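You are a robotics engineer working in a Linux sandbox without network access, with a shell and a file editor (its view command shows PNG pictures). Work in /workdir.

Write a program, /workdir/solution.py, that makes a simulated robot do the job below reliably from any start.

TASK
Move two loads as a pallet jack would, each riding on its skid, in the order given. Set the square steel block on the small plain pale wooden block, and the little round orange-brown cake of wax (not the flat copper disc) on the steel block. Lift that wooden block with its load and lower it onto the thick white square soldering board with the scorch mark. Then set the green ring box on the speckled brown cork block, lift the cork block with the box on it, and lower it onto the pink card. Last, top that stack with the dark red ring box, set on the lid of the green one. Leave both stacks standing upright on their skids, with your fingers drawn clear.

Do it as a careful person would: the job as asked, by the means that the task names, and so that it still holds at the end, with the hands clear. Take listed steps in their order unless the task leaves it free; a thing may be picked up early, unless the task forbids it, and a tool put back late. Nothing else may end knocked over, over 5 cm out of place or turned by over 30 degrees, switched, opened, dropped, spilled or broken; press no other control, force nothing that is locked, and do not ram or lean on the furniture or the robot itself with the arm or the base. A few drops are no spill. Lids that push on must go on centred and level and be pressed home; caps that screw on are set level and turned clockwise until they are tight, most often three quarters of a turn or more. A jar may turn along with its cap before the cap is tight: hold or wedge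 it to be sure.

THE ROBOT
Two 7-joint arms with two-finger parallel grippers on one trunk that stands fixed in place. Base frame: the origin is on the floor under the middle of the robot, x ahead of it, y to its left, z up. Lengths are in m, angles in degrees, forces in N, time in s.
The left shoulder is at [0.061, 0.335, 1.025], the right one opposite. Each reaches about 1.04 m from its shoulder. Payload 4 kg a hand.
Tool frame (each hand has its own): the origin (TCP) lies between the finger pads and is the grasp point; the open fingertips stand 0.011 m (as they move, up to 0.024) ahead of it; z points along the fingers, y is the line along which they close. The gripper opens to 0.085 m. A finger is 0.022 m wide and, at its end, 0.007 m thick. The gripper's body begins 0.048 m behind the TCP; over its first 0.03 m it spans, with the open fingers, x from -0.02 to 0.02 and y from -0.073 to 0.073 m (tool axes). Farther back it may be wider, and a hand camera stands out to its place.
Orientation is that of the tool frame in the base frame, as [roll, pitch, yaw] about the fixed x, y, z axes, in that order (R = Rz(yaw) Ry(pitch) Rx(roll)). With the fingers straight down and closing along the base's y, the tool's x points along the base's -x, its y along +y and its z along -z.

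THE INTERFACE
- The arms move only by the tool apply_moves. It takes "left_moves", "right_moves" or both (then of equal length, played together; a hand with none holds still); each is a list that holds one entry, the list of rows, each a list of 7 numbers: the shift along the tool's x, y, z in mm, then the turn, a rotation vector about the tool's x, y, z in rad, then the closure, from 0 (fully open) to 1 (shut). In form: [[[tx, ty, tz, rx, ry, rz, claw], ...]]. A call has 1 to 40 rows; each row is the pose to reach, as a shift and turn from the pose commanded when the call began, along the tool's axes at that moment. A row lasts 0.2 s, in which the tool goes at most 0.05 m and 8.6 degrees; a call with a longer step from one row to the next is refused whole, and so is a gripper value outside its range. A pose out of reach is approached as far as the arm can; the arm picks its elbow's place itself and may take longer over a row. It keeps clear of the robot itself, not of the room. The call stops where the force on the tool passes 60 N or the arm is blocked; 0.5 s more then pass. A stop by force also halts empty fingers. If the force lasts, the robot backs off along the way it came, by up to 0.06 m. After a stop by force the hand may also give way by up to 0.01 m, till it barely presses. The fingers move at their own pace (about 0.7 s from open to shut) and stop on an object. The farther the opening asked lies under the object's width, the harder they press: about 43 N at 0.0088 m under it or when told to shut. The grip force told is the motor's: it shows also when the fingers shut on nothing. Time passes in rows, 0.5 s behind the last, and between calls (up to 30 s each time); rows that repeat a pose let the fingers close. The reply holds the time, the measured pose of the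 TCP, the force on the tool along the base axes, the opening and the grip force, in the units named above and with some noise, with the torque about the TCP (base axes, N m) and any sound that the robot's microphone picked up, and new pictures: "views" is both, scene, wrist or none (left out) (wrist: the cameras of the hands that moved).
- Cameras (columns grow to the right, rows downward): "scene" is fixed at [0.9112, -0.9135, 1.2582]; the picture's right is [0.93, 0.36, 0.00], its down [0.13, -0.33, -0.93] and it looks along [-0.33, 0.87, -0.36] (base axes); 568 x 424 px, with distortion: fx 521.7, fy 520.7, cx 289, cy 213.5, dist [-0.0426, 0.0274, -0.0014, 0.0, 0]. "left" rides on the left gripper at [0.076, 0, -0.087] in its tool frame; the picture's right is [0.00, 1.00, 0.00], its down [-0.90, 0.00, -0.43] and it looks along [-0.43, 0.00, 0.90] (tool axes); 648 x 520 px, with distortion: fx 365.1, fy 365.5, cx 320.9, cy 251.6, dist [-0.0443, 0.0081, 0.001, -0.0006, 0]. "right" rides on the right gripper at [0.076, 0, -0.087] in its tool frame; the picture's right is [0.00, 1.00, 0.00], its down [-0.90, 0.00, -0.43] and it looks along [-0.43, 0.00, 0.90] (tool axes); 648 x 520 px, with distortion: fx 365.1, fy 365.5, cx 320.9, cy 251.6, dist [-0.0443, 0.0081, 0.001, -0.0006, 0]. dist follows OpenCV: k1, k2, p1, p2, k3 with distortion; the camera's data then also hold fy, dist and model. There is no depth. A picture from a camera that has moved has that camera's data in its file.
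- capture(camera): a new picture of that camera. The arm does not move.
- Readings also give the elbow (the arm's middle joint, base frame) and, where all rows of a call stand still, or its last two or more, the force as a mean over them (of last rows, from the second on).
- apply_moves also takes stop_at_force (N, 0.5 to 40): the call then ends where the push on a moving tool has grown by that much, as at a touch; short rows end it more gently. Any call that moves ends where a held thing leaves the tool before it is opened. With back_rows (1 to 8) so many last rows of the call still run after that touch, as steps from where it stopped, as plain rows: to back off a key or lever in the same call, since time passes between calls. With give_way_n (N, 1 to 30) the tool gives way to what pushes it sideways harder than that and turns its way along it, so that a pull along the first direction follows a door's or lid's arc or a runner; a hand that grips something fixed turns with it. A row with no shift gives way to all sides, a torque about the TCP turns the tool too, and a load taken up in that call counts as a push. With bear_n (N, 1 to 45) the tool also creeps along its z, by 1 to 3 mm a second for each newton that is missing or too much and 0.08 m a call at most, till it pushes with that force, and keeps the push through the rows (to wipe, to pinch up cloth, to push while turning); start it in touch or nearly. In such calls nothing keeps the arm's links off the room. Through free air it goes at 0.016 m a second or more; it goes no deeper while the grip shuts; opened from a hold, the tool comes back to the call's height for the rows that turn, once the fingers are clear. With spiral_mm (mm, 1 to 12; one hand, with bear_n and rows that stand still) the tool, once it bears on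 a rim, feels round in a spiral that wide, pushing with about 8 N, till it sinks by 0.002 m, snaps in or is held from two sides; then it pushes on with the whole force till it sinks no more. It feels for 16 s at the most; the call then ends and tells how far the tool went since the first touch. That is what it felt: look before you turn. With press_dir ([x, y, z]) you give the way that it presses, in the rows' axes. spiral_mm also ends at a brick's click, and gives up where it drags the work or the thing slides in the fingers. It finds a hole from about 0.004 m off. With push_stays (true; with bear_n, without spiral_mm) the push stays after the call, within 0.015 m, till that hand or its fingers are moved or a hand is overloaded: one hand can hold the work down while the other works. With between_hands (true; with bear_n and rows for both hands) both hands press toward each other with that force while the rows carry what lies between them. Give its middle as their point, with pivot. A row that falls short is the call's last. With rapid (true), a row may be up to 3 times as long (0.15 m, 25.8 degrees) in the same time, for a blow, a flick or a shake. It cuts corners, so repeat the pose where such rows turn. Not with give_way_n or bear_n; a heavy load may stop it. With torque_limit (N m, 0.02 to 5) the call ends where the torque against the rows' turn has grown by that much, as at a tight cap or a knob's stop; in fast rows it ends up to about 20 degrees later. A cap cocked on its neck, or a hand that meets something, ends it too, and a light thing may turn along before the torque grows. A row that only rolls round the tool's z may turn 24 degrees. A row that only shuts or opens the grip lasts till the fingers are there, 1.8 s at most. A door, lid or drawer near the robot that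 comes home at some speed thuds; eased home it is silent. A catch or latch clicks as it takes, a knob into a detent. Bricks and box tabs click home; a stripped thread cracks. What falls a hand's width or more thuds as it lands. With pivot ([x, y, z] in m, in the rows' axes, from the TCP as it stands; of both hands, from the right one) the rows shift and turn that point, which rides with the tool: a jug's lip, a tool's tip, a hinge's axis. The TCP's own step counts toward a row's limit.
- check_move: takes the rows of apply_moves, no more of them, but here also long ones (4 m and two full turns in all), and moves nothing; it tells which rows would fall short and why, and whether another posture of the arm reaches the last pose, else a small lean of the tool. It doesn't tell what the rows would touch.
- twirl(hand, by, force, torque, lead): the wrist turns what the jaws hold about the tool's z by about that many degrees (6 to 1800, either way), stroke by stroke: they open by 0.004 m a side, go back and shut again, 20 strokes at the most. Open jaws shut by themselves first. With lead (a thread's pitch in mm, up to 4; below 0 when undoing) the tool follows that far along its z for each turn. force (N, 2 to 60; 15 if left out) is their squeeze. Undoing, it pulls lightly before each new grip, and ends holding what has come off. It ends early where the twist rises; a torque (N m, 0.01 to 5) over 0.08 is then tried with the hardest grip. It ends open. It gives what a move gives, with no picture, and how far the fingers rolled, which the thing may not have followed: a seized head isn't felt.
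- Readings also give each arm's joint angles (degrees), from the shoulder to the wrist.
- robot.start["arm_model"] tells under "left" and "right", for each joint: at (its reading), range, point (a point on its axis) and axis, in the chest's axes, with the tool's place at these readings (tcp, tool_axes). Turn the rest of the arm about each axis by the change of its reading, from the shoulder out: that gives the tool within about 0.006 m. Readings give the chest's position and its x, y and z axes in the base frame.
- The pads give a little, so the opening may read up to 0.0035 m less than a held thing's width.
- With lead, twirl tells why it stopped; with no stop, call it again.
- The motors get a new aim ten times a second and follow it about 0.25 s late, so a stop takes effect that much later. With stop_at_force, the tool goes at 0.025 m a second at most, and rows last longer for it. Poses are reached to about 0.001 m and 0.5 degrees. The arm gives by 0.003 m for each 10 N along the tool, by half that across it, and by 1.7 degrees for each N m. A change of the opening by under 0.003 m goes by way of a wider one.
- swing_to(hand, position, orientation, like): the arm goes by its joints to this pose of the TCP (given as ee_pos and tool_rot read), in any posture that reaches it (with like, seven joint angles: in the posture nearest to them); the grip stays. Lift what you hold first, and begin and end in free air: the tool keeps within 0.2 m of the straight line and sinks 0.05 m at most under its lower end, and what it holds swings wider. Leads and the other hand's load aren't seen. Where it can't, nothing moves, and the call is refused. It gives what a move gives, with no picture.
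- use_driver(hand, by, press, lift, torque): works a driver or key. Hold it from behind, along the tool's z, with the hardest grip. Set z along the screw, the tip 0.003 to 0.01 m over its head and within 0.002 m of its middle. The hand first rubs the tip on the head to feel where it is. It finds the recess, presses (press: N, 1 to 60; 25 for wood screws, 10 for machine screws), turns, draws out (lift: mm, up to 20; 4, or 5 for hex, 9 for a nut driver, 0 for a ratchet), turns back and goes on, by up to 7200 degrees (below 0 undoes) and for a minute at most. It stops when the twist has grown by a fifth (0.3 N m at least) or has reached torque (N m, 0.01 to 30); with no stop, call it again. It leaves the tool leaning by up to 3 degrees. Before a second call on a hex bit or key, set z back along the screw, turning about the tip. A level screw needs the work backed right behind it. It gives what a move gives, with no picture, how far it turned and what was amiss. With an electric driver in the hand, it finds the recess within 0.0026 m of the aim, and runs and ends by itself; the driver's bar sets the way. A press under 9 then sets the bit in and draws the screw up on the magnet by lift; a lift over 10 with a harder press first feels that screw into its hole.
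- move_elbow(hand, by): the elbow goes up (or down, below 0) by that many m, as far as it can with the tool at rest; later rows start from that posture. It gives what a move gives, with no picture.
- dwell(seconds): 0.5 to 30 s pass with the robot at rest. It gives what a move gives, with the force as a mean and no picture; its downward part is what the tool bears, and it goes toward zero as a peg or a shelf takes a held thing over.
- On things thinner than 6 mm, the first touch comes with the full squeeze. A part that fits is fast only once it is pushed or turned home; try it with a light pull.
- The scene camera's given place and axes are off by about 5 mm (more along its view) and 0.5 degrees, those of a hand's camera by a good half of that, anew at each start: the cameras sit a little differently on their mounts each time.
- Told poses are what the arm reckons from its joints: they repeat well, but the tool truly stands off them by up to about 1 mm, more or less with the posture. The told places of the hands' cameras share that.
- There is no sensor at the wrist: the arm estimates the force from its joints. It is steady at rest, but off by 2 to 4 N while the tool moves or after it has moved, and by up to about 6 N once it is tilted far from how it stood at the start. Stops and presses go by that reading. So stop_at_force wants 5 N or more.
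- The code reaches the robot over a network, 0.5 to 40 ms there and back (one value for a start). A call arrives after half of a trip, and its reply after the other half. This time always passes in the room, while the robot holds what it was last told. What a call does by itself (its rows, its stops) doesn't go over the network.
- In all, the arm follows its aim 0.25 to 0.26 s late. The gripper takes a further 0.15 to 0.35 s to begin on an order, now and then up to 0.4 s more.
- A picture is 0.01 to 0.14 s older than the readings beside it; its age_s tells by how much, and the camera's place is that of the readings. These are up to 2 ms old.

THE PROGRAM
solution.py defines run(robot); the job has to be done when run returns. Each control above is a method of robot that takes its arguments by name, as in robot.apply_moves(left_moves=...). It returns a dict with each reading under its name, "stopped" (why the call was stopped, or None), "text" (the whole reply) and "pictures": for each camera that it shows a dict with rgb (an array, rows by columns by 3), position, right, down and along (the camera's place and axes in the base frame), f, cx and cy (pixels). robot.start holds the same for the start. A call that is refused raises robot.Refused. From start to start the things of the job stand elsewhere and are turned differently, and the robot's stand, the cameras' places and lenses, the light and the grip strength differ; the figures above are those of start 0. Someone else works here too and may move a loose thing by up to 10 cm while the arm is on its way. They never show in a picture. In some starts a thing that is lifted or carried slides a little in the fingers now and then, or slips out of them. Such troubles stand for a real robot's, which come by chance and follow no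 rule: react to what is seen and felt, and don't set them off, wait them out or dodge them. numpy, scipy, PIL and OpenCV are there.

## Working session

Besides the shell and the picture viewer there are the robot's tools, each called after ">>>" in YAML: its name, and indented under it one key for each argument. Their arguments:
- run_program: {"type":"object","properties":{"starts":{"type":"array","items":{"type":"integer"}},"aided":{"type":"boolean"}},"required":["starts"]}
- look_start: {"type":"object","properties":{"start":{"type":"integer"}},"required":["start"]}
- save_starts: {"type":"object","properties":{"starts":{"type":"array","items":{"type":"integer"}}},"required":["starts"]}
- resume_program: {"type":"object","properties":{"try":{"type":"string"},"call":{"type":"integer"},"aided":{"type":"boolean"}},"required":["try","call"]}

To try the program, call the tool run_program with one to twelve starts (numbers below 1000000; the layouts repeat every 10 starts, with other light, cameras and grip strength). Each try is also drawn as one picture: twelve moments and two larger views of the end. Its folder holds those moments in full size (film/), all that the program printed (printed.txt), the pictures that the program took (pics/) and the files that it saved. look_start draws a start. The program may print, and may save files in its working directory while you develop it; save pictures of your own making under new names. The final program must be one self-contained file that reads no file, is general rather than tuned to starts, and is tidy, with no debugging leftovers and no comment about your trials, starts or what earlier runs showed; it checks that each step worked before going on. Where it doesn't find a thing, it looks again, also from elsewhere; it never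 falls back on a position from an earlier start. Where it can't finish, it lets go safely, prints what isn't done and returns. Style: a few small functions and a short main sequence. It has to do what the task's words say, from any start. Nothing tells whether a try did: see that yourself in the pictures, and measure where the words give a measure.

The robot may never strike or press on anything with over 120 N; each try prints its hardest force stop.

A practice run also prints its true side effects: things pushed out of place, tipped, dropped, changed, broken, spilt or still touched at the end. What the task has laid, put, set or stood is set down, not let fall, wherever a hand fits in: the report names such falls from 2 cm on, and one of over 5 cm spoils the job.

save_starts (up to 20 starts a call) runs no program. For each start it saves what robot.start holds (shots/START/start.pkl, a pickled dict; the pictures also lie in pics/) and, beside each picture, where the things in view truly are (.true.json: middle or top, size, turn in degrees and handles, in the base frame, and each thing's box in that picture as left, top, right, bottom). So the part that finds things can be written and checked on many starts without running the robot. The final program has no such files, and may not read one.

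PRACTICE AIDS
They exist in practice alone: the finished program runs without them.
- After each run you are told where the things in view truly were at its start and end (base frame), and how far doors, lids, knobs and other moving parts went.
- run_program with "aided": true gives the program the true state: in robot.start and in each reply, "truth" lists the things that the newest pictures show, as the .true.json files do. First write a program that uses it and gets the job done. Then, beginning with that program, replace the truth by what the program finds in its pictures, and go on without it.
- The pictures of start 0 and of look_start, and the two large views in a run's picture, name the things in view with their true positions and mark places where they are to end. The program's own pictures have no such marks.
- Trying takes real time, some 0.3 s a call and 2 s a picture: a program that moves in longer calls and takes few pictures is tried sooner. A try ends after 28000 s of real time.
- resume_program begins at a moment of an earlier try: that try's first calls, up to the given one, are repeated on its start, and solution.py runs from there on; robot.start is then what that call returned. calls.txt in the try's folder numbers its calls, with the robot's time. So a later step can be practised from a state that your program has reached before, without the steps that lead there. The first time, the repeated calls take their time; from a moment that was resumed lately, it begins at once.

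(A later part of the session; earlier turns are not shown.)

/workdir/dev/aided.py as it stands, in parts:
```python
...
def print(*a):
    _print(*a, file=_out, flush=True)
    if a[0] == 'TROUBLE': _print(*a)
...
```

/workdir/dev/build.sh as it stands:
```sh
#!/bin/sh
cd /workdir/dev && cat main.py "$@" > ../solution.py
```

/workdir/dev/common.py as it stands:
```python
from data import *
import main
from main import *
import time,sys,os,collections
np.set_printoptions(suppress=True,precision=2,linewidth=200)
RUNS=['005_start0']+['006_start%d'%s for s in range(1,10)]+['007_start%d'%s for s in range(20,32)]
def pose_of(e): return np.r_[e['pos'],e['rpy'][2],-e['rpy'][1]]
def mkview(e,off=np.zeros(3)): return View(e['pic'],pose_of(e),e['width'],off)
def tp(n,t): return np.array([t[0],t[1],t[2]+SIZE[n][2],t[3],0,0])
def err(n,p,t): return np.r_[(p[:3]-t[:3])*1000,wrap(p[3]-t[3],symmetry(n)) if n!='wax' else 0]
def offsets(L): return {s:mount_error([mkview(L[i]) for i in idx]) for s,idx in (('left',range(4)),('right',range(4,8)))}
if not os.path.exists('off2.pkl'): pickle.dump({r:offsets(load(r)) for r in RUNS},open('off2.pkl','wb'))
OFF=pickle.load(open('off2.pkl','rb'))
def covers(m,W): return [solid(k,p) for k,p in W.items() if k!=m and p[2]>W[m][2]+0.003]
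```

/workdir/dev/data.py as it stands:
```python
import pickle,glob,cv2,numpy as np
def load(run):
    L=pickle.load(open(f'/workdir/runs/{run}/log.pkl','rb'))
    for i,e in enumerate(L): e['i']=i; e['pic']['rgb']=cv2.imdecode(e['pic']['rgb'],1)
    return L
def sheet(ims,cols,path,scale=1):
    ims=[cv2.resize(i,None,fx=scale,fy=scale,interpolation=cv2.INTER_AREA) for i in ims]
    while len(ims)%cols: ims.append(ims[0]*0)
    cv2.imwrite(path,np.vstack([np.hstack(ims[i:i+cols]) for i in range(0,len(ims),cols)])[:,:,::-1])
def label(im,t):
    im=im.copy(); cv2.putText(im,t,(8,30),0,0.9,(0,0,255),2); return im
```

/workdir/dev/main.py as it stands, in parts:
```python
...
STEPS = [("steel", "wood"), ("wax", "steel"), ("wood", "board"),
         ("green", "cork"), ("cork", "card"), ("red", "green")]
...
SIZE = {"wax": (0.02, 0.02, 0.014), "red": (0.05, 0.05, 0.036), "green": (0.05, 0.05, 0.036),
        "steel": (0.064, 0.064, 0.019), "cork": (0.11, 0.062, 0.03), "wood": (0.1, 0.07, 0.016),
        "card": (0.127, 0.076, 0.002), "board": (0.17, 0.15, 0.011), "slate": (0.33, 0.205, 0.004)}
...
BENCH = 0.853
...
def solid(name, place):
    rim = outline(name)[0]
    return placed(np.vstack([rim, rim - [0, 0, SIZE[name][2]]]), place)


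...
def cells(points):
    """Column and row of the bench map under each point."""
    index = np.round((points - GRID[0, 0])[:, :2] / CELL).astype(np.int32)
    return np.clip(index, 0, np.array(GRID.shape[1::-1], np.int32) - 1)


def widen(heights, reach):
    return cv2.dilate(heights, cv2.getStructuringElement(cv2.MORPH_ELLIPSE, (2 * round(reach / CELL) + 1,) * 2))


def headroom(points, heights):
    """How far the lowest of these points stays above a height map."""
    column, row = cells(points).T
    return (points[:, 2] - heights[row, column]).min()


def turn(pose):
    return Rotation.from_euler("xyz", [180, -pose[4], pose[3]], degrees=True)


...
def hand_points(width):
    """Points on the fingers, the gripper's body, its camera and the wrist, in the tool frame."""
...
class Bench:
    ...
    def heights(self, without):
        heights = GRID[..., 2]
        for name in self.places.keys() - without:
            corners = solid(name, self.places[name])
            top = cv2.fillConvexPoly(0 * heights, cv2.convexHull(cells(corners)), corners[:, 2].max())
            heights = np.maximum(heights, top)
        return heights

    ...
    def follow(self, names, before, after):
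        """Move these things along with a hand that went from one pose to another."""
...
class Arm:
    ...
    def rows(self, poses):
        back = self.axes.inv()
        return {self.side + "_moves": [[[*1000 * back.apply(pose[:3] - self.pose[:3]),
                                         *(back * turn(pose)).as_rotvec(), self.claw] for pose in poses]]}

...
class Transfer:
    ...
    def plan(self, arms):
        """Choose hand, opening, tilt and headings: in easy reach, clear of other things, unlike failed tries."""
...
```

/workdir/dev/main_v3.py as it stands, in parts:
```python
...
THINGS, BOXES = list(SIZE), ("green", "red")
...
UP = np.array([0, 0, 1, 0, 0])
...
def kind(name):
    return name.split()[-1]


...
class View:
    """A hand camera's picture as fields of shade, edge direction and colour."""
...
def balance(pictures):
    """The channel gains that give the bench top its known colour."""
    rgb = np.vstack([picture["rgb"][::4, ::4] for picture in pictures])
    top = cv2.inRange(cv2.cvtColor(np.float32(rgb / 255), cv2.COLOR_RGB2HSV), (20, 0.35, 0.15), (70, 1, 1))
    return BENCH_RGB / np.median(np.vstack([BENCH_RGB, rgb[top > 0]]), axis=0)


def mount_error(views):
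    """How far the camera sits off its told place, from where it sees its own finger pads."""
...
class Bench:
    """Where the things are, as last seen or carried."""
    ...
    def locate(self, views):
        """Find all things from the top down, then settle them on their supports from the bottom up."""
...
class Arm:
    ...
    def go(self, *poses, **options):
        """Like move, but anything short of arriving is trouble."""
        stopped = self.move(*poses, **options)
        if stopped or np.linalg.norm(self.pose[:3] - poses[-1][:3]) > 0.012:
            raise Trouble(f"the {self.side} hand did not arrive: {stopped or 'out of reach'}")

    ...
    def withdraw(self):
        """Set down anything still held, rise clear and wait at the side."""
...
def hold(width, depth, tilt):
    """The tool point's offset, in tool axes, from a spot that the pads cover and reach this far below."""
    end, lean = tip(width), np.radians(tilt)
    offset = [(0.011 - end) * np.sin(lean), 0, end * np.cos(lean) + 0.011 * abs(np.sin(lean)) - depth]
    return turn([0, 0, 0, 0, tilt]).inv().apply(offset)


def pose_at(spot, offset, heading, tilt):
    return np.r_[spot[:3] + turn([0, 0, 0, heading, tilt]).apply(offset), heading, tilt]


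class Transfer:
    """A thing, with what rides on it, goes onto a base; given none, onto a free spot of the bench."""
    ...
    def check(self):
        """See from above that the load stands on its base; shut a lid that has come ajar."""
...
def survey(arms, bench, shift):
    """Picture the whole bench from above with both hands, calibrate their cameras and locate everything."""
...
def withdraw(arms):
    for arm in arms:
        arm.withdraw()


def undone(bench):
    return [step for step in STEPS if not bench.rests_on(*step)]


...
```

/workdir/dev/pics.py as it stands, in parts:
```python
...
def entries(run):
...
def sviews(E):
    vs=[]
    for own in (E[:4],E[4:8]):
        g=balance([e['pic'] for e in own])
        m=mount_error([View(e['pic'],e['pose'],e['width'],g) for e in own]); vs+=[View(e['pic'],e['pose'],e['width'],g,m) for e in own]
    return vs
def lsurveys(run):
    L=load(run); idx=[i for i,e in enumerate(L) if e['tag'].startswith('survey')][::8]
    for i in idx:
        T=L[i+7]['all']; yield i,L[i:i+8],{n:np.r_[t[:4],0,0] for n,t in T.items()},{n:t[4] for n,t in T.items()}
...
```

```bash
cd /workdir/dev; ls ../runs | sed 's/_start.*//' | uniq -c | tail -12; cat hooks.py; cat > t36.py <<'E'
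from pics import *
import main_v3
E=entries('023_start3312')
b=Bench(); b.locate(sviews(E[0:8]))
def P(x,y,z,yaw): return np.array([x,y,z,yaw,0,0.])
vs=sviews(E[50:58]); rng=np.random.default_rng(0)
for k in range(6):
    last=dict(b.places)
    last.update(wood=P(.751,-.015,.884,176),steel=P(.75,-.014,.903,177),wax=P(.75,-.014,.917,0),cork=P(.639,-.437,.885,-90),green=P(.64,-.435,.921,91),red=P(.642,-.435,.957,-89))
    last={n:p+rng.normal(size=6)*[.001,.001,0,.7,0,0] for n,p in last.items()}
    for B in (main_v3.Bench,Bench):
        c=B(); c.front=b.front; c.places=dict(last); t=time.time(); c.locate(vs)
        print(k,B.__module__,undone(c),[n for n in c.places if ' ' in n],'%.1fs'%(time.time()-t))
E
python t36.py
```

```text
     12 007
      1 008
      2 009
      8 010
      4 011
      2 012
      4 013
      3 014
     10 015
      8 021
     10 022
     12 023


# ---- development hooks (not part of the final program) ----
import pickle, sys, time
_out = open('debug.txt', 'w'); LOG = []; TRUE = {}; CLOCK = [0]
np.set_printoptions(suppress=True, precision=3, linewidth=220)
def dbg(*a): print('%6.1f' % CLOCK[0], *a, file=_out, flush=True)
def note_truth(r):
    T = r.get('truth') or []
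    names = {'steel bench block': 'steel', 'wooden block': 'wood', 'beeswax cake': 'wax', 'sanding block': 'cork', 'index card': 'card', 'soldering board': 'board', 'slate tile': 'slate'}
    for t in T:
        n = names.get(t['name'])
        if t['name'] == 'ring box':
            lids = [(np.linalg.norm(np.subtract(l['centre'], t['centre'])) + (l['centre'][2] < t['centre'][2] - 0.01) * 0.01, l['name'].split()[0]) for l in T if 'ring box lid' in l['name']]
            if lids and min(lids)[0] < 0.04: n = min(lids)[1]
        if n and 'centre' in t:
            TRUE[n] = np.array([*t['centre'][:2], t['centre'][2] - t['size'][2] / 2 + SIZE[n][2], t['yaw'] + 90 * (n in ('board', 'slate')), t['tilt']])
def versus(n, p):
    if kind(n) not in TRUE: return ''
    t = TRUE[kind(n)]
    return 'err %s %.0f' % (np.round(1000 * (p[:3] - t[:3]), 1), wrap(p[3] - t[3], symmetry(n)) * (n != 'wax')) + (' TILT %d' % t[4] if t[4] > 3 else '')
def hook(cls, name):
    def deco(f):
        old = getattr(cls, name); setattr(cls, name, lambda self, *a, **k: f(old, self, *a, **k))
    return deco
@hook(Arm, 'move')
def _(old, self, *poses, **k):
    r = old(self, *poses, **k); CLOCK[0] = self.reply['clock']; s = self.side
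    dbg('   move', s[0], self.pose.round(3), 'off', np.round(1000 * (self.pose - poses[-1])[:3], 1), 'F', self.reply[s + '_contact_force'], 'w', self.width, self.reply[s + '_grasp_force'], 'zmax %.3f' % max(p[2] for p in poses) if len(poses) > 1 else '', (r or '')[:75], [l for l in self.reply['text'].split('\n') if 'heard' in l] or '')
    return r
@hook(Arm, 'grip')
def _(old, self, w):
    old(self, w); dbg('   grip %.4f' % w, self.width, self.reply[self.side + '_grasp_force'], self.reply[self.side + '_contact_force'])
@hook(Arm, 'reaches')
def _(old, self, *p):
    r = old(self, *p)
    if not r: dbg('   unreachable', self.side, p[1], p[4])
    return r
@hook(Arm, 'shot')
def _(old, self):
    r = self.robot.capture(camera=self.side); note_truth(r)
    pic = dict(r['pictures'][self.side]); pic['rgb'] = cv2.imencode('.png', pic['rgb'])[1]
    f = sys._getframe(2)
    if f.f_code.co_name == 'view': f = f.f_back
    tag = f.f_code.co_name + ' ' + f.f_back.f_code.co_name
    LOG.append(dict(tag=tag, side=self.side, pic=pic, all=dict(TRUE), raw=r.get('truth'), pose=self.pose, width=self.width, mount=self.mount, gains=self.gains, places={k: p.copy() for k, p in BENCHES[-1].places.items()}))
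    return r['pictures'][self.side], self.pose, self.width
BENCHES = []
@hook(Bench, '__init__')
def _(old, self): old(self); BENCHES.append(self)
@hook(Bench, 'grade')
def _(old, self, n, view, update=False):
    q = old(self, n, view, update); dbg('  grade', len(LOG) - 1, n, '%.2f' % q, 'upd' * update, versus(n, self.places[n])); return q
@hook(Bench, 'locate')
def _(old, self, views):
    t = time.process_time(); old(self, views); dbg('LOCATE', len(LOG) - 8, '%.0f s' % (time.process_time() - t), 'missing', [n for n in THINGS if n not in self.places], 'undone', [s[0] for s in undone(self)])
    for n, p in self.places.items(): dbg('   found', n, p.round(3), 'q %.2f' % Fit(n, views, self.solids(p[2] + 0.003)).quality(p), versus(n, p))
    cv2.imwrite('map%d.png' % len(LOG), np.clip((np.maximum(self.heights([]), self.clutter) - BENCH) * 3000, 0, 255).astype(np.uint8).T[::-1, ::-1])
@hook(Fit, 'seam')
def _(old, self, p):
    r = old(self, p); dbg('  SEAM', self.name, '%.3f' % r); return r
@hook(Fit, 'find')
def _(old, self, *a):
    r = old(self, *a)
    if kind(self.name) != self.name or r[0] < 0.42: dbg('  FIND', self.name, '%.2f' % r[0], r[1].round(3))
    return r
@hook(Transfer, 'plan')
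def _(old, self, *a):
    old(self, *a); dbg('PLAN', self.stack, self.base, self.arm.side, '%.3f' % self.gap, self.pick, self.drop)
@hook(Transfer, 'shut_lid')
def _(old, self): dbg('LID'); print('lid', self.name); old(self)
@hook(Trouble, '__init__')
def _(old, self, m): old(self, m); dbg('TROUBLE', m)
_run = run
def run(robot):
    try:
        note_truth(robot.start); _run(robot)
    finally:
        pickle.dump(LOG, open('log.pkl', 'wb'))
0 main_v3 [('green', 'cork'), ('red', 'green')] ['lying green'] 21.8s
0 main [] [] 2.5s
1 main_v3 [('red', 'green')] [] 22.1s
1 main [] [] 2.3s
2 main_v3 [] [] 2.3s
2 main [] [] 2.3s
3 main_v3 [('red', 'green')] [] 20.6s
3 main [] [] 2.4s
4 main_v3 [('red', 'green')] [] 18.5s
4 main [] [] 2.6s
5 main_v3 [] [] 5.4s
5 main [] [] 2.5s
```

```bash
cd /workdir/dev; cat > t37.py <<'E'
from pics import *
import main_v3
for run in sorted(os.path.basename(r) for r in glob.glob('../runs/%s_*'%sys.argv[1])):
    for i,S,T,tilt in list(lsurveys(run))[1:]:
        vs=[]
        for own in (S[:4],S[4:]):
            g=balance([e['pic'] for e in own]); m=mount_error([View(e['pic'],e['pose'],e['width'],g) for e in own]); vs+=[View(e['pic'],e['pose'],e['width'],g,m) for e in own]
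        c=Bench(); c.front=0.5; c.places={k:p.copy() for k,p in S[0]['places'].items()}; t=time.time(); c.locate(vs)
        bad={n:(1000*(p[:3]-T[kind(n)][:3])).round().tolist()+[tilt[kind(n)]] for n,p in c.places.items() if kind(n) in T and (np.abs(p[:3]-T[kind(n)][:3]).max()>0.006 or ' ' in n)}
        print(run,i,[s[0] for s in undone(c)],'missing',[n for n in THINGS if n not in map(kind,c.places)],bad,'%.0fs'%(time.time()-t),flush=True)
E
(timeout 550 python t37.py 021 > o1.txt 2>&1 &) ; timeout 550 python t37.py 015 > o2.txt 2>&1; sleep 45; cat o1.txt o2.txt
cat > lidtest.py <<'E'


def run(robot):
    arms, bench = [Arm(robot, "left"), Arm(robot, "right")], Bench()
    withdraw(arms); survey(arms, bench, 0)
    print({n: p.round(3).tolist() for n, p in bench.places.items()})
    step = Transfer(bench, "red", "green", [])
    step.arm = arms[1]
    step.drop = pose_at(bench.places["red"] - [0, 0, 0.018, 0, 0, 0], hold(0.05, 0.01, 25), -10, 25)
    old = Arm.move
    def move(self, *p, **k):
        r = old(self, *p, **k); print(self.pose.round(4), self.reply["right_contact_force"], self.width, self.holding, r); return r
    Arm.move = move
    step.arm.go(step.drop + 0.13 * UP)
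    step.check()
    withdraw(arms)
E
./build.sh lidtest.py
```

```text
021_start105 40 [] missing [] {} 3s
021_start107 36 ['red'] missing [] {} 21s
021_start107 50 [] missing [] {} 3s
021_start226 40 [] missing [] {'green': [-0.0, 1.0, -37.0, np.float64(1.0)]} 3s
021_start239 11 ['steel', 'wax', 'wood', 'green', 'cork', 'red'] missing [] {} 5s
Traceback (most recent call last):
  File "/workdir/dev/t37.py", line 4, in <module>
    for i,S,T,tilt in list(lsurveys(run))[1:]:
                      ~~~~^^^^^^^^^^^^^^^
  File "/workdir/dev/pics.py", line 21, in lsurveys
    L=load(run); idx=[i for i,e in enumerate(L) if e['tag'].startswith('survey')][::8]
  File "/workdir/dev/data.py", line 3, in load
    L=pickle.load(open(f'/workdir/runs/{run}/log.pkl','rb'))
                  ~~~~^^^^^^^^^^^^^^^^^^^^^^^^^^^^^^^^^^^^^
FileNotFoundError: [Errno 2] No such file or directory: '/workdir/runs/015_start100/log.pkl'
```

>>> resume_program:
  try: "023_start3312"
  call: 157

```text
start 3312: the program ran to its end; ended at 372 s after 24 calls; force stops 0; side effects: none; picture: runs/024_start3312/film.png
truly, at the start (base frame, m): steel bench block middle [0.505, 0.395, 0.862], turned -87.0 degrees; wooden block middle [0.604, 0.352, 0.861], turned -103.0 degrees; beeswax cake middle [0.498, 0.246, 0.86], turned 128.0 degrees; steel bench block top [0.505, 0.395, 0.872], turned -95.0 degrees; soldering board top [0.751, -0.015, 0.868], turned -90.0 degrees; ring box middle [0.577, -0.274, 0.865], turned 155.0 degrees; sanding block middle [0.54, 0.036, 0.868], turned -12.0 degrees; index card middle [0.639, -0.435, 0.854], turned 90.0 degrees; ring box middle [0.548, -0.444, 0.865], turned -126.0 degrees; green ring box lid middle [0.577, -0.274, 0.885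], turned to -0.0 degrees (shut 0.0, open 95.0); copper blank middle [0.57, -0.36, 0.854], turned -90.0 degrees; red ring box lid middle [0.548, -0.444, 0.885], turned to -0.0 degrees (shut 0.0, open 95.0); small cup middle [0.736, 0.182, 0.866], turned -90.0 degrees; polishing point middle [0.759, 0.15, 0.86], turned -82.0 degrees; soldering board middle [0.751, -0.015, 0.862], turned -94.0 degrees; slate tile middle [0.742, -0.028, 0.855], turned -96.0 degrees
truly, at the end (base frame, m): steel bench block middle [0.75, -0.014, 0.893], turned 177.0 degrees; wooden block middle [0.751, -0.015, 0.876], turned 176.0 degrees; beeswax cake middle [0.75, -0.014, 0.91], turned 50.0 degrees; steel bench block top [0.75, -0.014, 0.903], turned 169.0 degrees; soldering board top [0.751, -0.015, 0.868], turned -90.0 degrees; ring box middle [0.64, -0.435, 0.897], turned 91.0 degrees; sanding block middle [0.639, -0.437, 0.87], turned -90.0 degrees; index card middle [0.639, -0.435, 0.854], turned 90.0 degrees; ring box middle [0.641, -0.435, 0.933], turned -89.0 degrees; green ring box lid middle [0.64, -0.435, 0.917], turned to -0.0 degrees (shut 0.0, open 95.0); red ring box lid middle [0.641, -0.435, 0.953], turned to -0.0 degrees (shut 0.0, open 95.0); copper blank middle [0.57, -0.36, 0.854], turned -90.0 degrees; copper tongs middle [0.541, -0.595, 0.858], turned -90.0 degrees; tongs leg middle [0.56, -0.589, 0.858], turned to -0.0 degrees (shut 0.0, open 10.0); bottle cap middle [0.7, -0.655, 0.979], turned -90.0 degrees; quench bowl middle [0.76, -0.39, 0.878], turned -90.0 degrees
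truly, parts that move: green ring box lid turns from 0 (shut) to 95 (open) degrees: -0 at the start, -0 to -0 on the way, -0 at the end; red ring box lid turns from 0 (shut) to 95 (open) degrees: -0 at the start, -0 to 6.8 on the way, -0 at the end; tongs leg turns from 0 (shut) to 10 (open) degrees: -0 at the start, -0 to -0 on the way, -0 at the end; findings box catch turns from 0 (shut) to 80 (open) degrees: -0 at the start, -0 to -0 on the way, -0 at the end; igniter button slides from 0 (shut) to 5 (open) mm: -0 at the start, -0 to -0 on the way, -0 at the end
{'wax': [0.749, -0.014, 0.917, -0.292, 0.0, 0.0], 'red': [0.641, -0.434, 0.957, 0.706, 0.0, 0.0], 'green': [0.64, -0.433, 0.921, -0.075, 0.0, 0.0], 'steel': [0.75, -0.014, 0.903, 86.538, 0.0, 0.0], 'cork': [0.638, -0.436, 0.885, 89.901, 0.0, 0.0], 'wood': [0.75, -0.022, 0.884, 176.312, 0.0, 0.0], 'card': [0.639, -0.435, 0.855, 90.344, 0.0, 0.0], 'board': [0.75, -0.015, 0.868, 175.965, 0.0, 0.0], 'slate': [0.742, -0.029, 0.857, 84.536, 0.0, 0.0]}
[ 0.6368 -0.434   1.0825 -9.9    25.    ] [0.3, 0.2, 1.0] 0.0853 False None
[ 0.6353 -0.4326  1.0241 -9.9    25.    ] [0.3, -0.3, 1.1] 0.0853 False None
[ 0.6356 -0.4335  0.9824 -9.8    25.    ] [0.3, 0.7, 3.2] 0.0099 False None
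[ 0.6355 -0.4327  1.0028 -9.8    25.    ] [0.4, 0.5, 1.6] 0.0099 False None
[  0.6368  -0.4341   1.0827 -10.5     24.8   ] [0.3, 0.3, 0.4] 0.0853 False None
[ 0.4896 -0.4203  1.1398  0.4    25.2   ] [0.6, 1.4, 0.5] 0.0853 False None
```

```bash
cd /workdir/dev; ./build.sh; cat o1.txt; cat > t38.py <<'E'
from pics import *
from scipy.spatial.distance import cdist
B={}
for k in range(10):
    E=entries('022_start%d'%(300+k)); b=Bench(); b.locate(sviews(E[:8])); B[k]=b
    G=[]
    for a,c in itertools.combinations(b.places,2):
        if {a,c}&{'board'}: continue
        G.append((cdist(solid(a,b.places[a])[:,:2],solid(c,b.places[c])[:,:2]).min(),a,c))
    print(k,[(round(1000*g),a,c) for g,a,c in sorted(G)[:5]],flush=True)
pickle.dump({k:(b.places,b.clutter,b.front) for k,b in B.items()},open('lay.pkl','wb'))
E
python t38.py
```

```text
021_start105 40 [] missing [] {} 3s
021_start107 36 ['red'] missing [] {} 21s
021_start107 50 [] missing [] {} 3s
021_start226 40 [] missing [] {'green': [-0.0, 1.0, -37.0, np.float64(1.0)]} 3s
021_start239 11 ['steel', 'wax', 'wood', 'green', 'cork', 'red'] missing [] {} 5s
021_start239 21 ['steel', 'wax', 'wood', 'green', 'cork', 'red'] missing [] {} 4s
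021_start239 53 ['cork', 'red'] missing [] {} 2s
021_start239 72 [] missing [] {} 2s
021_start247 21 ['steel', 'green', 'cork', 'red'] missing [] {} 17s
021_start247 32 ['steel', 'green', 'cork', 'red'] missing [] {} 3s
021_start247 44 ['steel', 'green', 'cork', 'red'] missing [] {} 3s
021_start247 56 ['steel', 'wood', 'green', 'cork', 'red'] missing [] {} 3s
021_start247 67 ['steel', 'wood', 'green', 'cork', 'red'] missing [] {} 10s
021_start247 102 [] missing [] {} 2s
021_start249 40 [] missing [] {} 2s
021_start252 40 [] missing [] {} 2s
021_start270 21 ['steel', 'wood', 'green', 'cork', 'red'] missing [] {} 16s
021_start270 56 [] missing [] {} 2s
0 [(21, 'card', 'slate'), (39, 'cork', 'slate'), (48, 'green', 'slate'), (62, 'cork', 'wood'), (69, 'steel', 'wood')]
1 [(13, 'card', 'slate'), (31, 'wax', 'slate'), (81, 'red', 'green'), (95, 'steel', 'wood'), (99, 'cork', 'slate')]
2 [(20, 'red', 'card'), (30, 'steel', 'wood'), (47, 'cork', 'slate'), (68, 'green', 'card'), (80, 'wax', 'wood')]
3 [(3, 'red', 'card'), (11, 'wood', 'slate'), (11, 'card', 'slate'), (27, 'green', 'slate'), (41, 'green', 'card')]
4 [(3, 'card', 'slate'), (31, 'green', 'cork'), (33, 'wax', 'wood'), (39, 'red', 'card'), (45, 'cork', 'slate')]
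5 [(23, 'green', 'cork'), (36, 'green', 'slate'), (46, 'card', 'slate'), (57, 'cork', 'slate'), (69, 'steel', 'wood')]
6 [(3, 'card', 'slate'), (28, 'cork', 'slate'), (31, 'wood', 'slate'), (33, 'cork', 'card'), (61, 'wax', 'steel')]
7 [(3, 'card', 'slate'), (16, 'wax', 'slate'), (36, 'green', 'slate'), (42, 'wax', 'cork'), (45, 'red', 'green')]
8 [(13, 'red', 'slate'), (38, 'green', 'cork'), (45, 'red', 'green'), (47, 'wood', 'slate'), (67, 'cork', 'slate')]
9 [(2, 'card', 'slate'), (20, 'cork', 'wood'), (58, 'red', 'card'), (62, 'cork', 'slate'), (74, 'red', 'slate')]
```

```bash
cd /workdir/dev; cat > t39.py <<'E'
from pics import *
from scipy.spatial.distance import cdist
LAY=pickle.load(open('lay.pkl','rb'))
RANGE=dict(steel=(.55,.82,.15,.5),wood=(.57,.74,.08,.33),wax=(.54,.89,.1,.4),green=(.55,.72,-.42,0.02),cork=(.57,.64,-.13,.14),card=(.59,.8,-.5,-.12),red=(.55,.72,-.52,-.08))
class Mock(Arm):
    def __init__(s,side): s.side=side; s.sign=1 if side=='left' else -1
    def reaches(s,*p): return True
arms=[Mock('left'),Mock('right')]
def layout(rng):
    places,cl,front=LAY[rng.integers(10)]
    off=places['board'][:2]-[.801,-.065]
    b=Bench(); b.clutter=cl; b.front=front; b.places={k:places[k] for k in ('board','slate')}
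    for n,(x0,x1,y0,y1) in RANGE.items():
        while True:
            p=np.r_[[rng.uniform(x0,x1),rng.uniform(y0,y1)]+off,BENCH+SIZE[n][2],rng.uniform(-180,180),0,0]
            s=solid(n,p); s=np.vstack([s,(s+p[:3])/2]); c,r=cells(s).T
            if max(widen(b.heights([]),0.003)[r,c].max(),cl[r,c].max())>BENCH: continue
            if any(np.linalg.norm(p[:2]-q[:2])<(0.08 if 'wax' in (n,k) else 0.09) for k,q in b.places.items()): continue
            b.places[n]=p; break
    return b
if __name__=='__main__':
  rng=np.random.default_rng(int(sys.argv[1])); t0=time.time(); k=0
  while time.time()-t0<500:
    b=layout(rng); k+=1
    for name,base in STEPS:
        s=Transfer(b,name,base,[])
        try: s.plan(arms)
        except Trouble as e: print(k,e,b.places[name][:2],b.places[base][:2]); break
        for w,pose in (('pick',s.pick),('drop',s.drop)):
            hand=turn(pose).apply(hand_points(s.gap))+pose[:3]
            hit=[o for o in b.places.keys()-s.stack if headroom(hand,b.heights(b.places.keys()-{o}))<0]+['clutter']*int(headroom(hand,b.clutter)<0)
            if hit: print(k,name,w,hit,'gap %.0f'%(1000*s.gap),pose.round(2),flush=True)
        b.follow(s.stack,s.pick,s.drop)
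  print('layouts',k)
E
(python t39.py 1 > o1.txt 2>&1 &); python t39.py 2 > o2.txt 2>&1; sleep 8; cat o1.txt o2.txt
```

```text
60 cork drop ['clutter'] gap 85 [ 0.73 -0.31  0.89 24.11 20.  ]
63 cork drop ['clutter'] gap 85 [   0.68   -0.44    0.89 -109.39    0.  ]
74 cork drop ['clutter'] gap 85 [  0.68  -0.44   0.89 -63.58  15.  ]
85 wood pick ['clutter'] gap 85 [ 0.69  0.2   0.88 59.3  35.  ]
90 wax pick ['clutter'] gap 44 [  0.83   0.14   0.88 -30.5   35.  ]
100 no hand can take the cork to its place [ 0.59 -0.03] [ 0.79 -0.38]
105 cork drop ['clutter'] gap 85 [  0.74  -0.52   0.89 -79.16  25.  ]
129 wax pick ['clutter'] gap 44 [ 0.8   0.35  0.88 -5.07 25.  ]
140 no hand can take the wood to its place [0.77 0.26] [ 0.85 -0.11]
141 cork drop ['clutter'] gap 85 [ 0.64 -0.42  0.89 39.79 25.  ]
146 wax pick ['clutter'] gap 44 [ 0.85  0.22  0.88 -2.91 35.  ]
146 cork drop ['clutter'] gap 85 [  0.73  -0.52   0.89 -65.24  20.  ]
155 wax pick ['clutter'] gap 44 [ 0.8   0.37  0.88  4.43 25.  ]
166 cork drop ['clutter'] gap 85 [ 0.67 -0.41  0.89 61.31 10.  ]
170 cork drop ['clutter'] gap 85 [ 0.62 -0.35  0.89 -0.27  0.  ]
173 cork drop ['clutter'] gap 85 [  0.66  -0.52   0.89 -16.69  10.  ]
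179 cork drop ['clutter'] gap 85 [ 0.73 -0.47  0.89 77.56  0.  ]
190 no hand can take the cork to its place [0.62 0.09] [ 0.77 -0.32]
193 steel pick ['clutter'] gap 85 [ 0.8   0.19  0.88 -1.46 25.  ]
201 red pick ['clutter'] gap 74 [ 0.62 -0.45  0.88 62.88 10.  ]
205 no hand can take the wood to its place [0.77 0.2 ] [ 0.85 -0.11]
209 no hand can take the cork to its place [0.56 0.11] [ 0.75 -0.32]
210 cork drop ['clutter'] gap 85 [ 0.76 -0.39  0.89 49.52 25.  ]
216 wood pick ['cork'] gap 85 [  0.71   0.19   0.88 -90.63  45.  ]
220 cork drop ['clutter'] gap 85 [  0.67  -0.49   0.89 -79.25  10.  ]
232 wax pick ['clutter'] gap 44 [  0.79   0.19   0.88 -11.08  25.  ]
235 cork drop ['clutter'] gap 85 [ 0.62 -0.46  0.89 -4.55  5.  ]
261 no hand can take the cork to its place [0.63 0.05] [ 0.77 -0.49]
274 no hand can take the wood to its place [0.74 0.28] [ 0.85 -0.11]
287 wax pick ['clutter'] gap 44 [  0.79   0.18   0.88 -20.94  25.  ]
288 steel pick ['clutter'] gap 85 [ 0.79  0.13  0.88 -3.78 30.  ]
288 cork drop ['clutter'] gap 85 [  0.73  -0.51   0.89 -90.03  15.  ]
295 wood pick ['cork', 'clutter'] gap 85 [ 0.78  0.11  0.88 81.44 50.  ]
304 wax pick ['clutter'] gap 44 [ 0.81  0.15  0.88 -8.53 30.  ]
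343 steel pick ['clutter'] gap 85 [ 0.74  0.24  0.88 -6.98 15.  ]
355 cork drop ['clutter'] gap 85 [  0.72  -0.49   0.89 -86.46  20.  ]
374 cork drop ['clutter'] gap 85 [  0.68  -0.46   0.89 -85.49  15.  ]
376 wax pick ['clutter'] gap 44 [ 0.85  0.32  0.88  1.72 35.  ]
382 cork drop ['clutter'] gap 85 [ 0.73 -0.43  0.89 60.24 20.  ]
387 no hand can take the cork to its place [ 0.64 -0.12] [ 0.78 -0.39]
390 cork drop ['clutter'] gap 85 [  0.67  -0.47   0.89 -76.56  10.  ]
391 wax pick ['clutter'] gap 44 [  0.83   0.14   0.88 -18.72  35.  ]
392 steel pick ['clutter'] gap 85 [ 0.79  0.14  0.88 -9.56 30.  ]
layouts 400
4 cork drop ['clutter'] gap 85 [  0.73  -0.42   0.89 -87.19  10.  ]
7 wax pick ['clutter'] gap 44 [ 0.81  0.14  0.88 -6.92 30.  ]
7 cork drop ['clutter'] gap 85 [ 0.77 -0.38  0.89 33.08 30.  ]
9 wood pick ['clutter'] gap 85 [  0.69   0.21   0.88 -94.58  30.  ]
11 wax pick ['clutter'] gap 44 [  0.8    0.15   0.88 -20.17  30.  ]
20 cork drop ['clutter'] gap 85 [  0.68  -0.44   0.89 -86.24  10.  ]
21 no hand can take the wood to its place [0.78 0.27] [ 0.85 -0.11]
26 wood pick ['cork'] gap 85 [  0.61   0.22   0.88 -11.71  45.  ]
26 no hand can take the cork to its place [0.61 0.11] [ 0.59 -0.24]
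27 wax pick ['clutter'] gap 44 [ 0.77  0.19  0.88 -8.84 25.  ]
30 cork drop ['clutter'] gap 85 [  0.67  -0.44   0.89 -98.64   0.  ]
51 cork drop ['clutter'] gap 85 [ 0.67 -0.52  0.89 -1.33 15.  ]
59 wax pick ['clutter'] gap 44 [  0.81   0.13   0.88 -37.42  35.  ]
59 cork drop ['clutter'] gap 85 [  0.67  -0.39   0.89 -53.46  10.  ]
60 wood pick ['cork'] gap 85 [ 0.6   0.09  0.88 58.74 35.  ]
70 wood pick ['cork'] gap 85 [ 0.63  0.13  0.88 -7.03 35.  ]
71 cork drop ['clutter'] gap 85 [ 0.72 -0.49  0.89 60.08 20.  ]
96 wax pick ['clutter'] gap 44 [ 0.82  0.45  0.88  9.82 30.  ]
97 steel pick ['clutter'] gap 85 [  0.8    0.18   0.88 -15.44  30.  ]
101 cork drop ['clutter'] gap 85 [ 0.67 -0.46  0.89 75.55  5.  ]
117 cork drop ['clutter'] gap 85 [ 0.61 -0.39  0.89 50.64 10.  ]
125 wax pick ['clutter'] gap 44 [  0.79   0.16   0.88 -17.92  25.  ]
153 wax pick ['clutter'] gap 44 [  0.82   0.15   0.88 -21.6   35.  ]
154 red pick ['clutter'] gap 74 [  0.54  -0.4    0.88 -10.39  10.  ]
162 wood pick ['cork'] gap 85 [ 0.62  0.1   0.88 15.46 35.  ]
163 no hand can take the cork to its place [ 0.62 -0.02] [ 0.78 -0.36]
182 red pick ['clutter'] gap 74 [ 0.56 -0.41  0.88 68.1   0.  ]
187 cork drop ['clutter'] gap 85 [  0.55  -0.47   0.89 -31.41  10.  ]
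188 wood pick ['cork'] gap 85 [ 0.58  0.22  0.88 12.1  30.  ]
189 cork drop ['clutter'] gap 85 [ 0.69 -0.41  0.89 95.84  0.  ]
191 wood pick ['cork'] gap 85 [  0.59   0.17   0.88 -25.76  35.  ]
191 cork drop ['clutter'] gap 85 [  0.68  -0.42   0.89 -89.37  10.  ]
200 wax pick ['clutter'] gap 44 [  0.78   0.13   0.88 -26.88  25.  ]
235 cork drop ['clutter'] gap 85 [  0.68  -0.39   0.89 -59.55  25.  ]
249 no hand can take the cork to its place [0.62 0.12] [ 0.72 -0.32]
265 wax pick ['clutter'] gap 44 [  0.79   0.17   0.88 -17.66  25.  ]
283 cork drop ['clutter'] gap 85 [ 0.56 -0.35  0.89 13.77 10.  ]
294 cork drop ['clutter'] gap 85 [ 0.76 -0.42  0.89 27.01 25.  ]
301 cork drop ['clutter'] gap 85 [ 0.72 -0.36  0.89 31.97 15.  ]
306 cork drop ['clutter'] gap 85 [ 0.73 -0.31  0.89 35.35 15.  ]
315 cork drop ['clutter'] gap 85 [  0.56  -0.41   0.89 -14.3   20.  ]
316 wood pick ['clutter'] gap 85 [ 0.69  0.22  0.88 46.76 30.  ]
339 cork drop ['clutter'] gap 85 [ 0.75 -0.39  0.89 29.81 45.  ]
353 cork drop ['clutter'] gap 85 [ 0.76 -0.43  0.89 43.52 25.  ]
357 wax pick ['clutter'] gap 44 [ 0.87  0.1   0.88 56.36 55.  ]
368 wood pick ['clutter'] gap 85 [ 0.74  0.16  0.88 74.05 50.  ]
373 cork drop ['clutter'] gap 85 [ 0.73 -0.47  0.89 84.16 10.  ]
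386 cork drop ['clutter'] gap 85 [ 0.75 -0.37  0.89  6.65 15.  ]
388 red pick ['clutter'] gap 74 [  0.61  -0.51   0.88 -23.58  25.  ]
389 cork drop ['clutter'] gap 85 [ 0.69 -0.4   0.89 35.8  10.  ]
394 cork drop ['clutter'] gap 85 [ 0.66 -0.46  0.89 41.57 20.  ]
397 cork drop ['clutter'] gap 85 [ 0.67 -0.39  0.89 93.25 15.  ]
layouts 397
```

```bash
cd /workdir/dev; cat > reachtest.py <<'E'


def run(robot):
    import pickle, time
    arms = [Arm(robot, "left"), Arm(robot, "right")]
    withdraw(arms)
    rng = np.random.default_rng(0); out = []
    while len(out) < 500:
        arm = arms[len(out) % 2]
        pose = np.array([rng.uniform(0.5, 0.95), arm.sign * rng.uniform(-0.2, 0.55), rng.uniform(0.87, 1.05), rng.uniform(-130, 130), rng.uniform(0, 55)])
        wrist = pose[:3] - turn(pose).apply([0, 0, 0.31]) - [0.061, 0.335 * arm.sign, 0.965]
        if not 0.68 < np.linalg.norm(wrist) < 0.79: continue
        path = np.linspace(arm.pose, pose, 4)[1:]
        out.append((arm.sign, pose, np.linalg.norm(wrist), robot.check_move(**arm.rows(path))["text"]))
    pickle.dump((out, robot.start["arm_model"]), open("reach.pkl", "wb"))
E
./build.sh reachtest.py
```

```text
(no output)
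```

>>> run_program:
  starts: [0]
  aided: true

```text
start 0: the program ran to its end; ended at 39 s after 504 calls; force stops 0; side effects: none; picture: runs/025_start0/film.png
truly, at the start (base frame, m): steel bench block middle [0.587, 0.345, 0.862], turned 95.0 degrees; wooden block middle [0.591, 0.185, 0.861], turned -126.0 degrees; beeswax cake middle [0.822, 0.195, 0.86], turned -64.0 degrees; steel bench block top [0.587, 0.345, 0.872], turned 87.0 degrees; soldering board top [0.801, -0.065, 0.868], turned -90.0 degrees; ring box middle [0.6, -0.149, 0.865], turned 140.0 degrees; sanding block middle [0.599, 0.03, 0.868], turned 23.0 degrees; index card middle [0.78, -0.305, 0.854], turned -2.0 degrees; ring box middle [0.615, -0.457, 0.865], turned 159.0 degrees; green ring box lid middle [0.6, -0.149, 0.885], turned to -0.0 degrees (shut 0.0, open 95.0); red ring box lid middle [0.615, -0.457, 0.885], turned to -0.0 degrees (shut 0.0, open 95.0); copper blank middle [0.62, -0.41, 0.854], turned -90.0 degrees; small cup middle [0.786, 0.132, 0.866], turned -90.0 degrees
truly, at the end (base frame, m): steel bench block middle [0.587, 0.345, 0.862], turned 95.0 degrees; wooden block middle [0.591, 0.185, 0.861], turned -126.0 degrees; beeswax cake middle [0.822, 0.195, 0.86], turned -64.0 degrees; steel bench block top [0.587, 0.345, 0.872], turned 87.0 degrees; soldering board top [0.801, -0.065, 0.868], turned -90.0 degrees; ring box middle [0.6, -0.149, 0.865], turned 140.0 degrees; sanding block middle [0.599, 0.03, 0.868], turned 23.0 degrees; index card middle [0.78, -0.305, 0.854], turned -2.0 degrees; ring box middle [0.615, -0.457, 0.865], turned 159.0 degrees; green ring box lid middle [0.6, -0.149, 0.885], turned to -0.0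 degrees (shut 0.0, open 95.0); red ring box lid middle [0.615, -0.457, 0.885], turned to -0.0 degrees (shut 0.0, open 95.0); copper blank middle [0.62, -0.41, 0.854], turned -90.0 degrees; copper tongs middle [0.591, -0.645, 0.858], turned -90.0 degrees; tongs leg middle [0.61, -0.639, 0.858], turned to -0.0 degrees (shut 0.0, open 10.0); quench bowl middle [0.81, -0.44, 0.878], turned -90.0 degrees; cleaning solution bottle middle [0.75, -0.705, 0.918], turned -90.0 degrees
truly, parts that move: green ring box lid turns from 0 (shut) to 95 (open) degrees: -0 at the start, -0 to -0 on the way, -0 at the end; red ring box lid turns from 0 (shut) to 95 (open) degrees: -0 at the start, -0 to -0 on the way, -0 at the end; tongs leg turns from 0 (shut) to 10 (open) degrees: -0 at the start, -0 to -0 on the way, -0 at the end
```

```bash
cd /workdir/dev; ./build.sh; cat > t40.py <<'E'
from common import *
out,model=pickle.load(open(sorted(glob.glob('../runs/*/reach.pkl'))[-1],'rb'))
r=np.array([o[2] for o in out]); ok=np.array(['short' not in o[3] for o in out])
for a in np.arange(0.68,0.79,0.01):
    m=(r>=a)&(r<a+0.01); print('%.2f'%a,m.sum(),'%.2f'%ok[m].mean())
for o in [o for o in out if 'short' in o[3] and o[2]<0.72][:4]: print(o)
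print(model['left'])
E
python t40.py
```

```text
0.68 43 1.00
0.69 50 1.00
0.70 34 1.00
0.71 55 1.00
0.72 49 0.98
0.73 40 0.97
0.74 38 0.97
0.75 52 0.71
0.76 49 0.16
0.77 41 0.00
0.78 49 0.00
{'at': [7.74, 18.68, -29.46, 74.57, 9.06, 89.05, 143.95], 'range': [[-175.0, 175.0], [-126.0, 126.0], [-175.0, 175.0], [2.0, 145.0], [-175.0, 175.0], [-117.0, 117.0], [-175.0, 175.0]], 'point': [[0.06, 0.33, -0.1284], [0.0607, 0.3353, 0.0], [0.1283, 0.3326, 0.1993], [0.1914, 0.3184, 0.3996], [0.3562, 0.1907, 0.3971], [0.4418, 0.1282, 0.3954], [0.4416, 0.1281, 0.2279]], 'axis': [[0.0, 0.0, -1.0], [0.1346, 0.9909, 0.0], [0.3173, -0.0431, 0.9473], [0.5789, 0.8001, -0.1575], [0.8085, -0.5883, -0.0167], [0.5884, 0.8086, 0.0], [-0.0002, 0.0001, -1.0]], 'slides': [False, False, False, False, False, False, False], 'tcp': [0.4416, 0.1281, 0.0859], 'tool_axes': [[-1.0, -0.0002, 0.0002], [-0.0002, 1.0, 0.0001], [-0.0002, 0.0001, -1.0]]}
```

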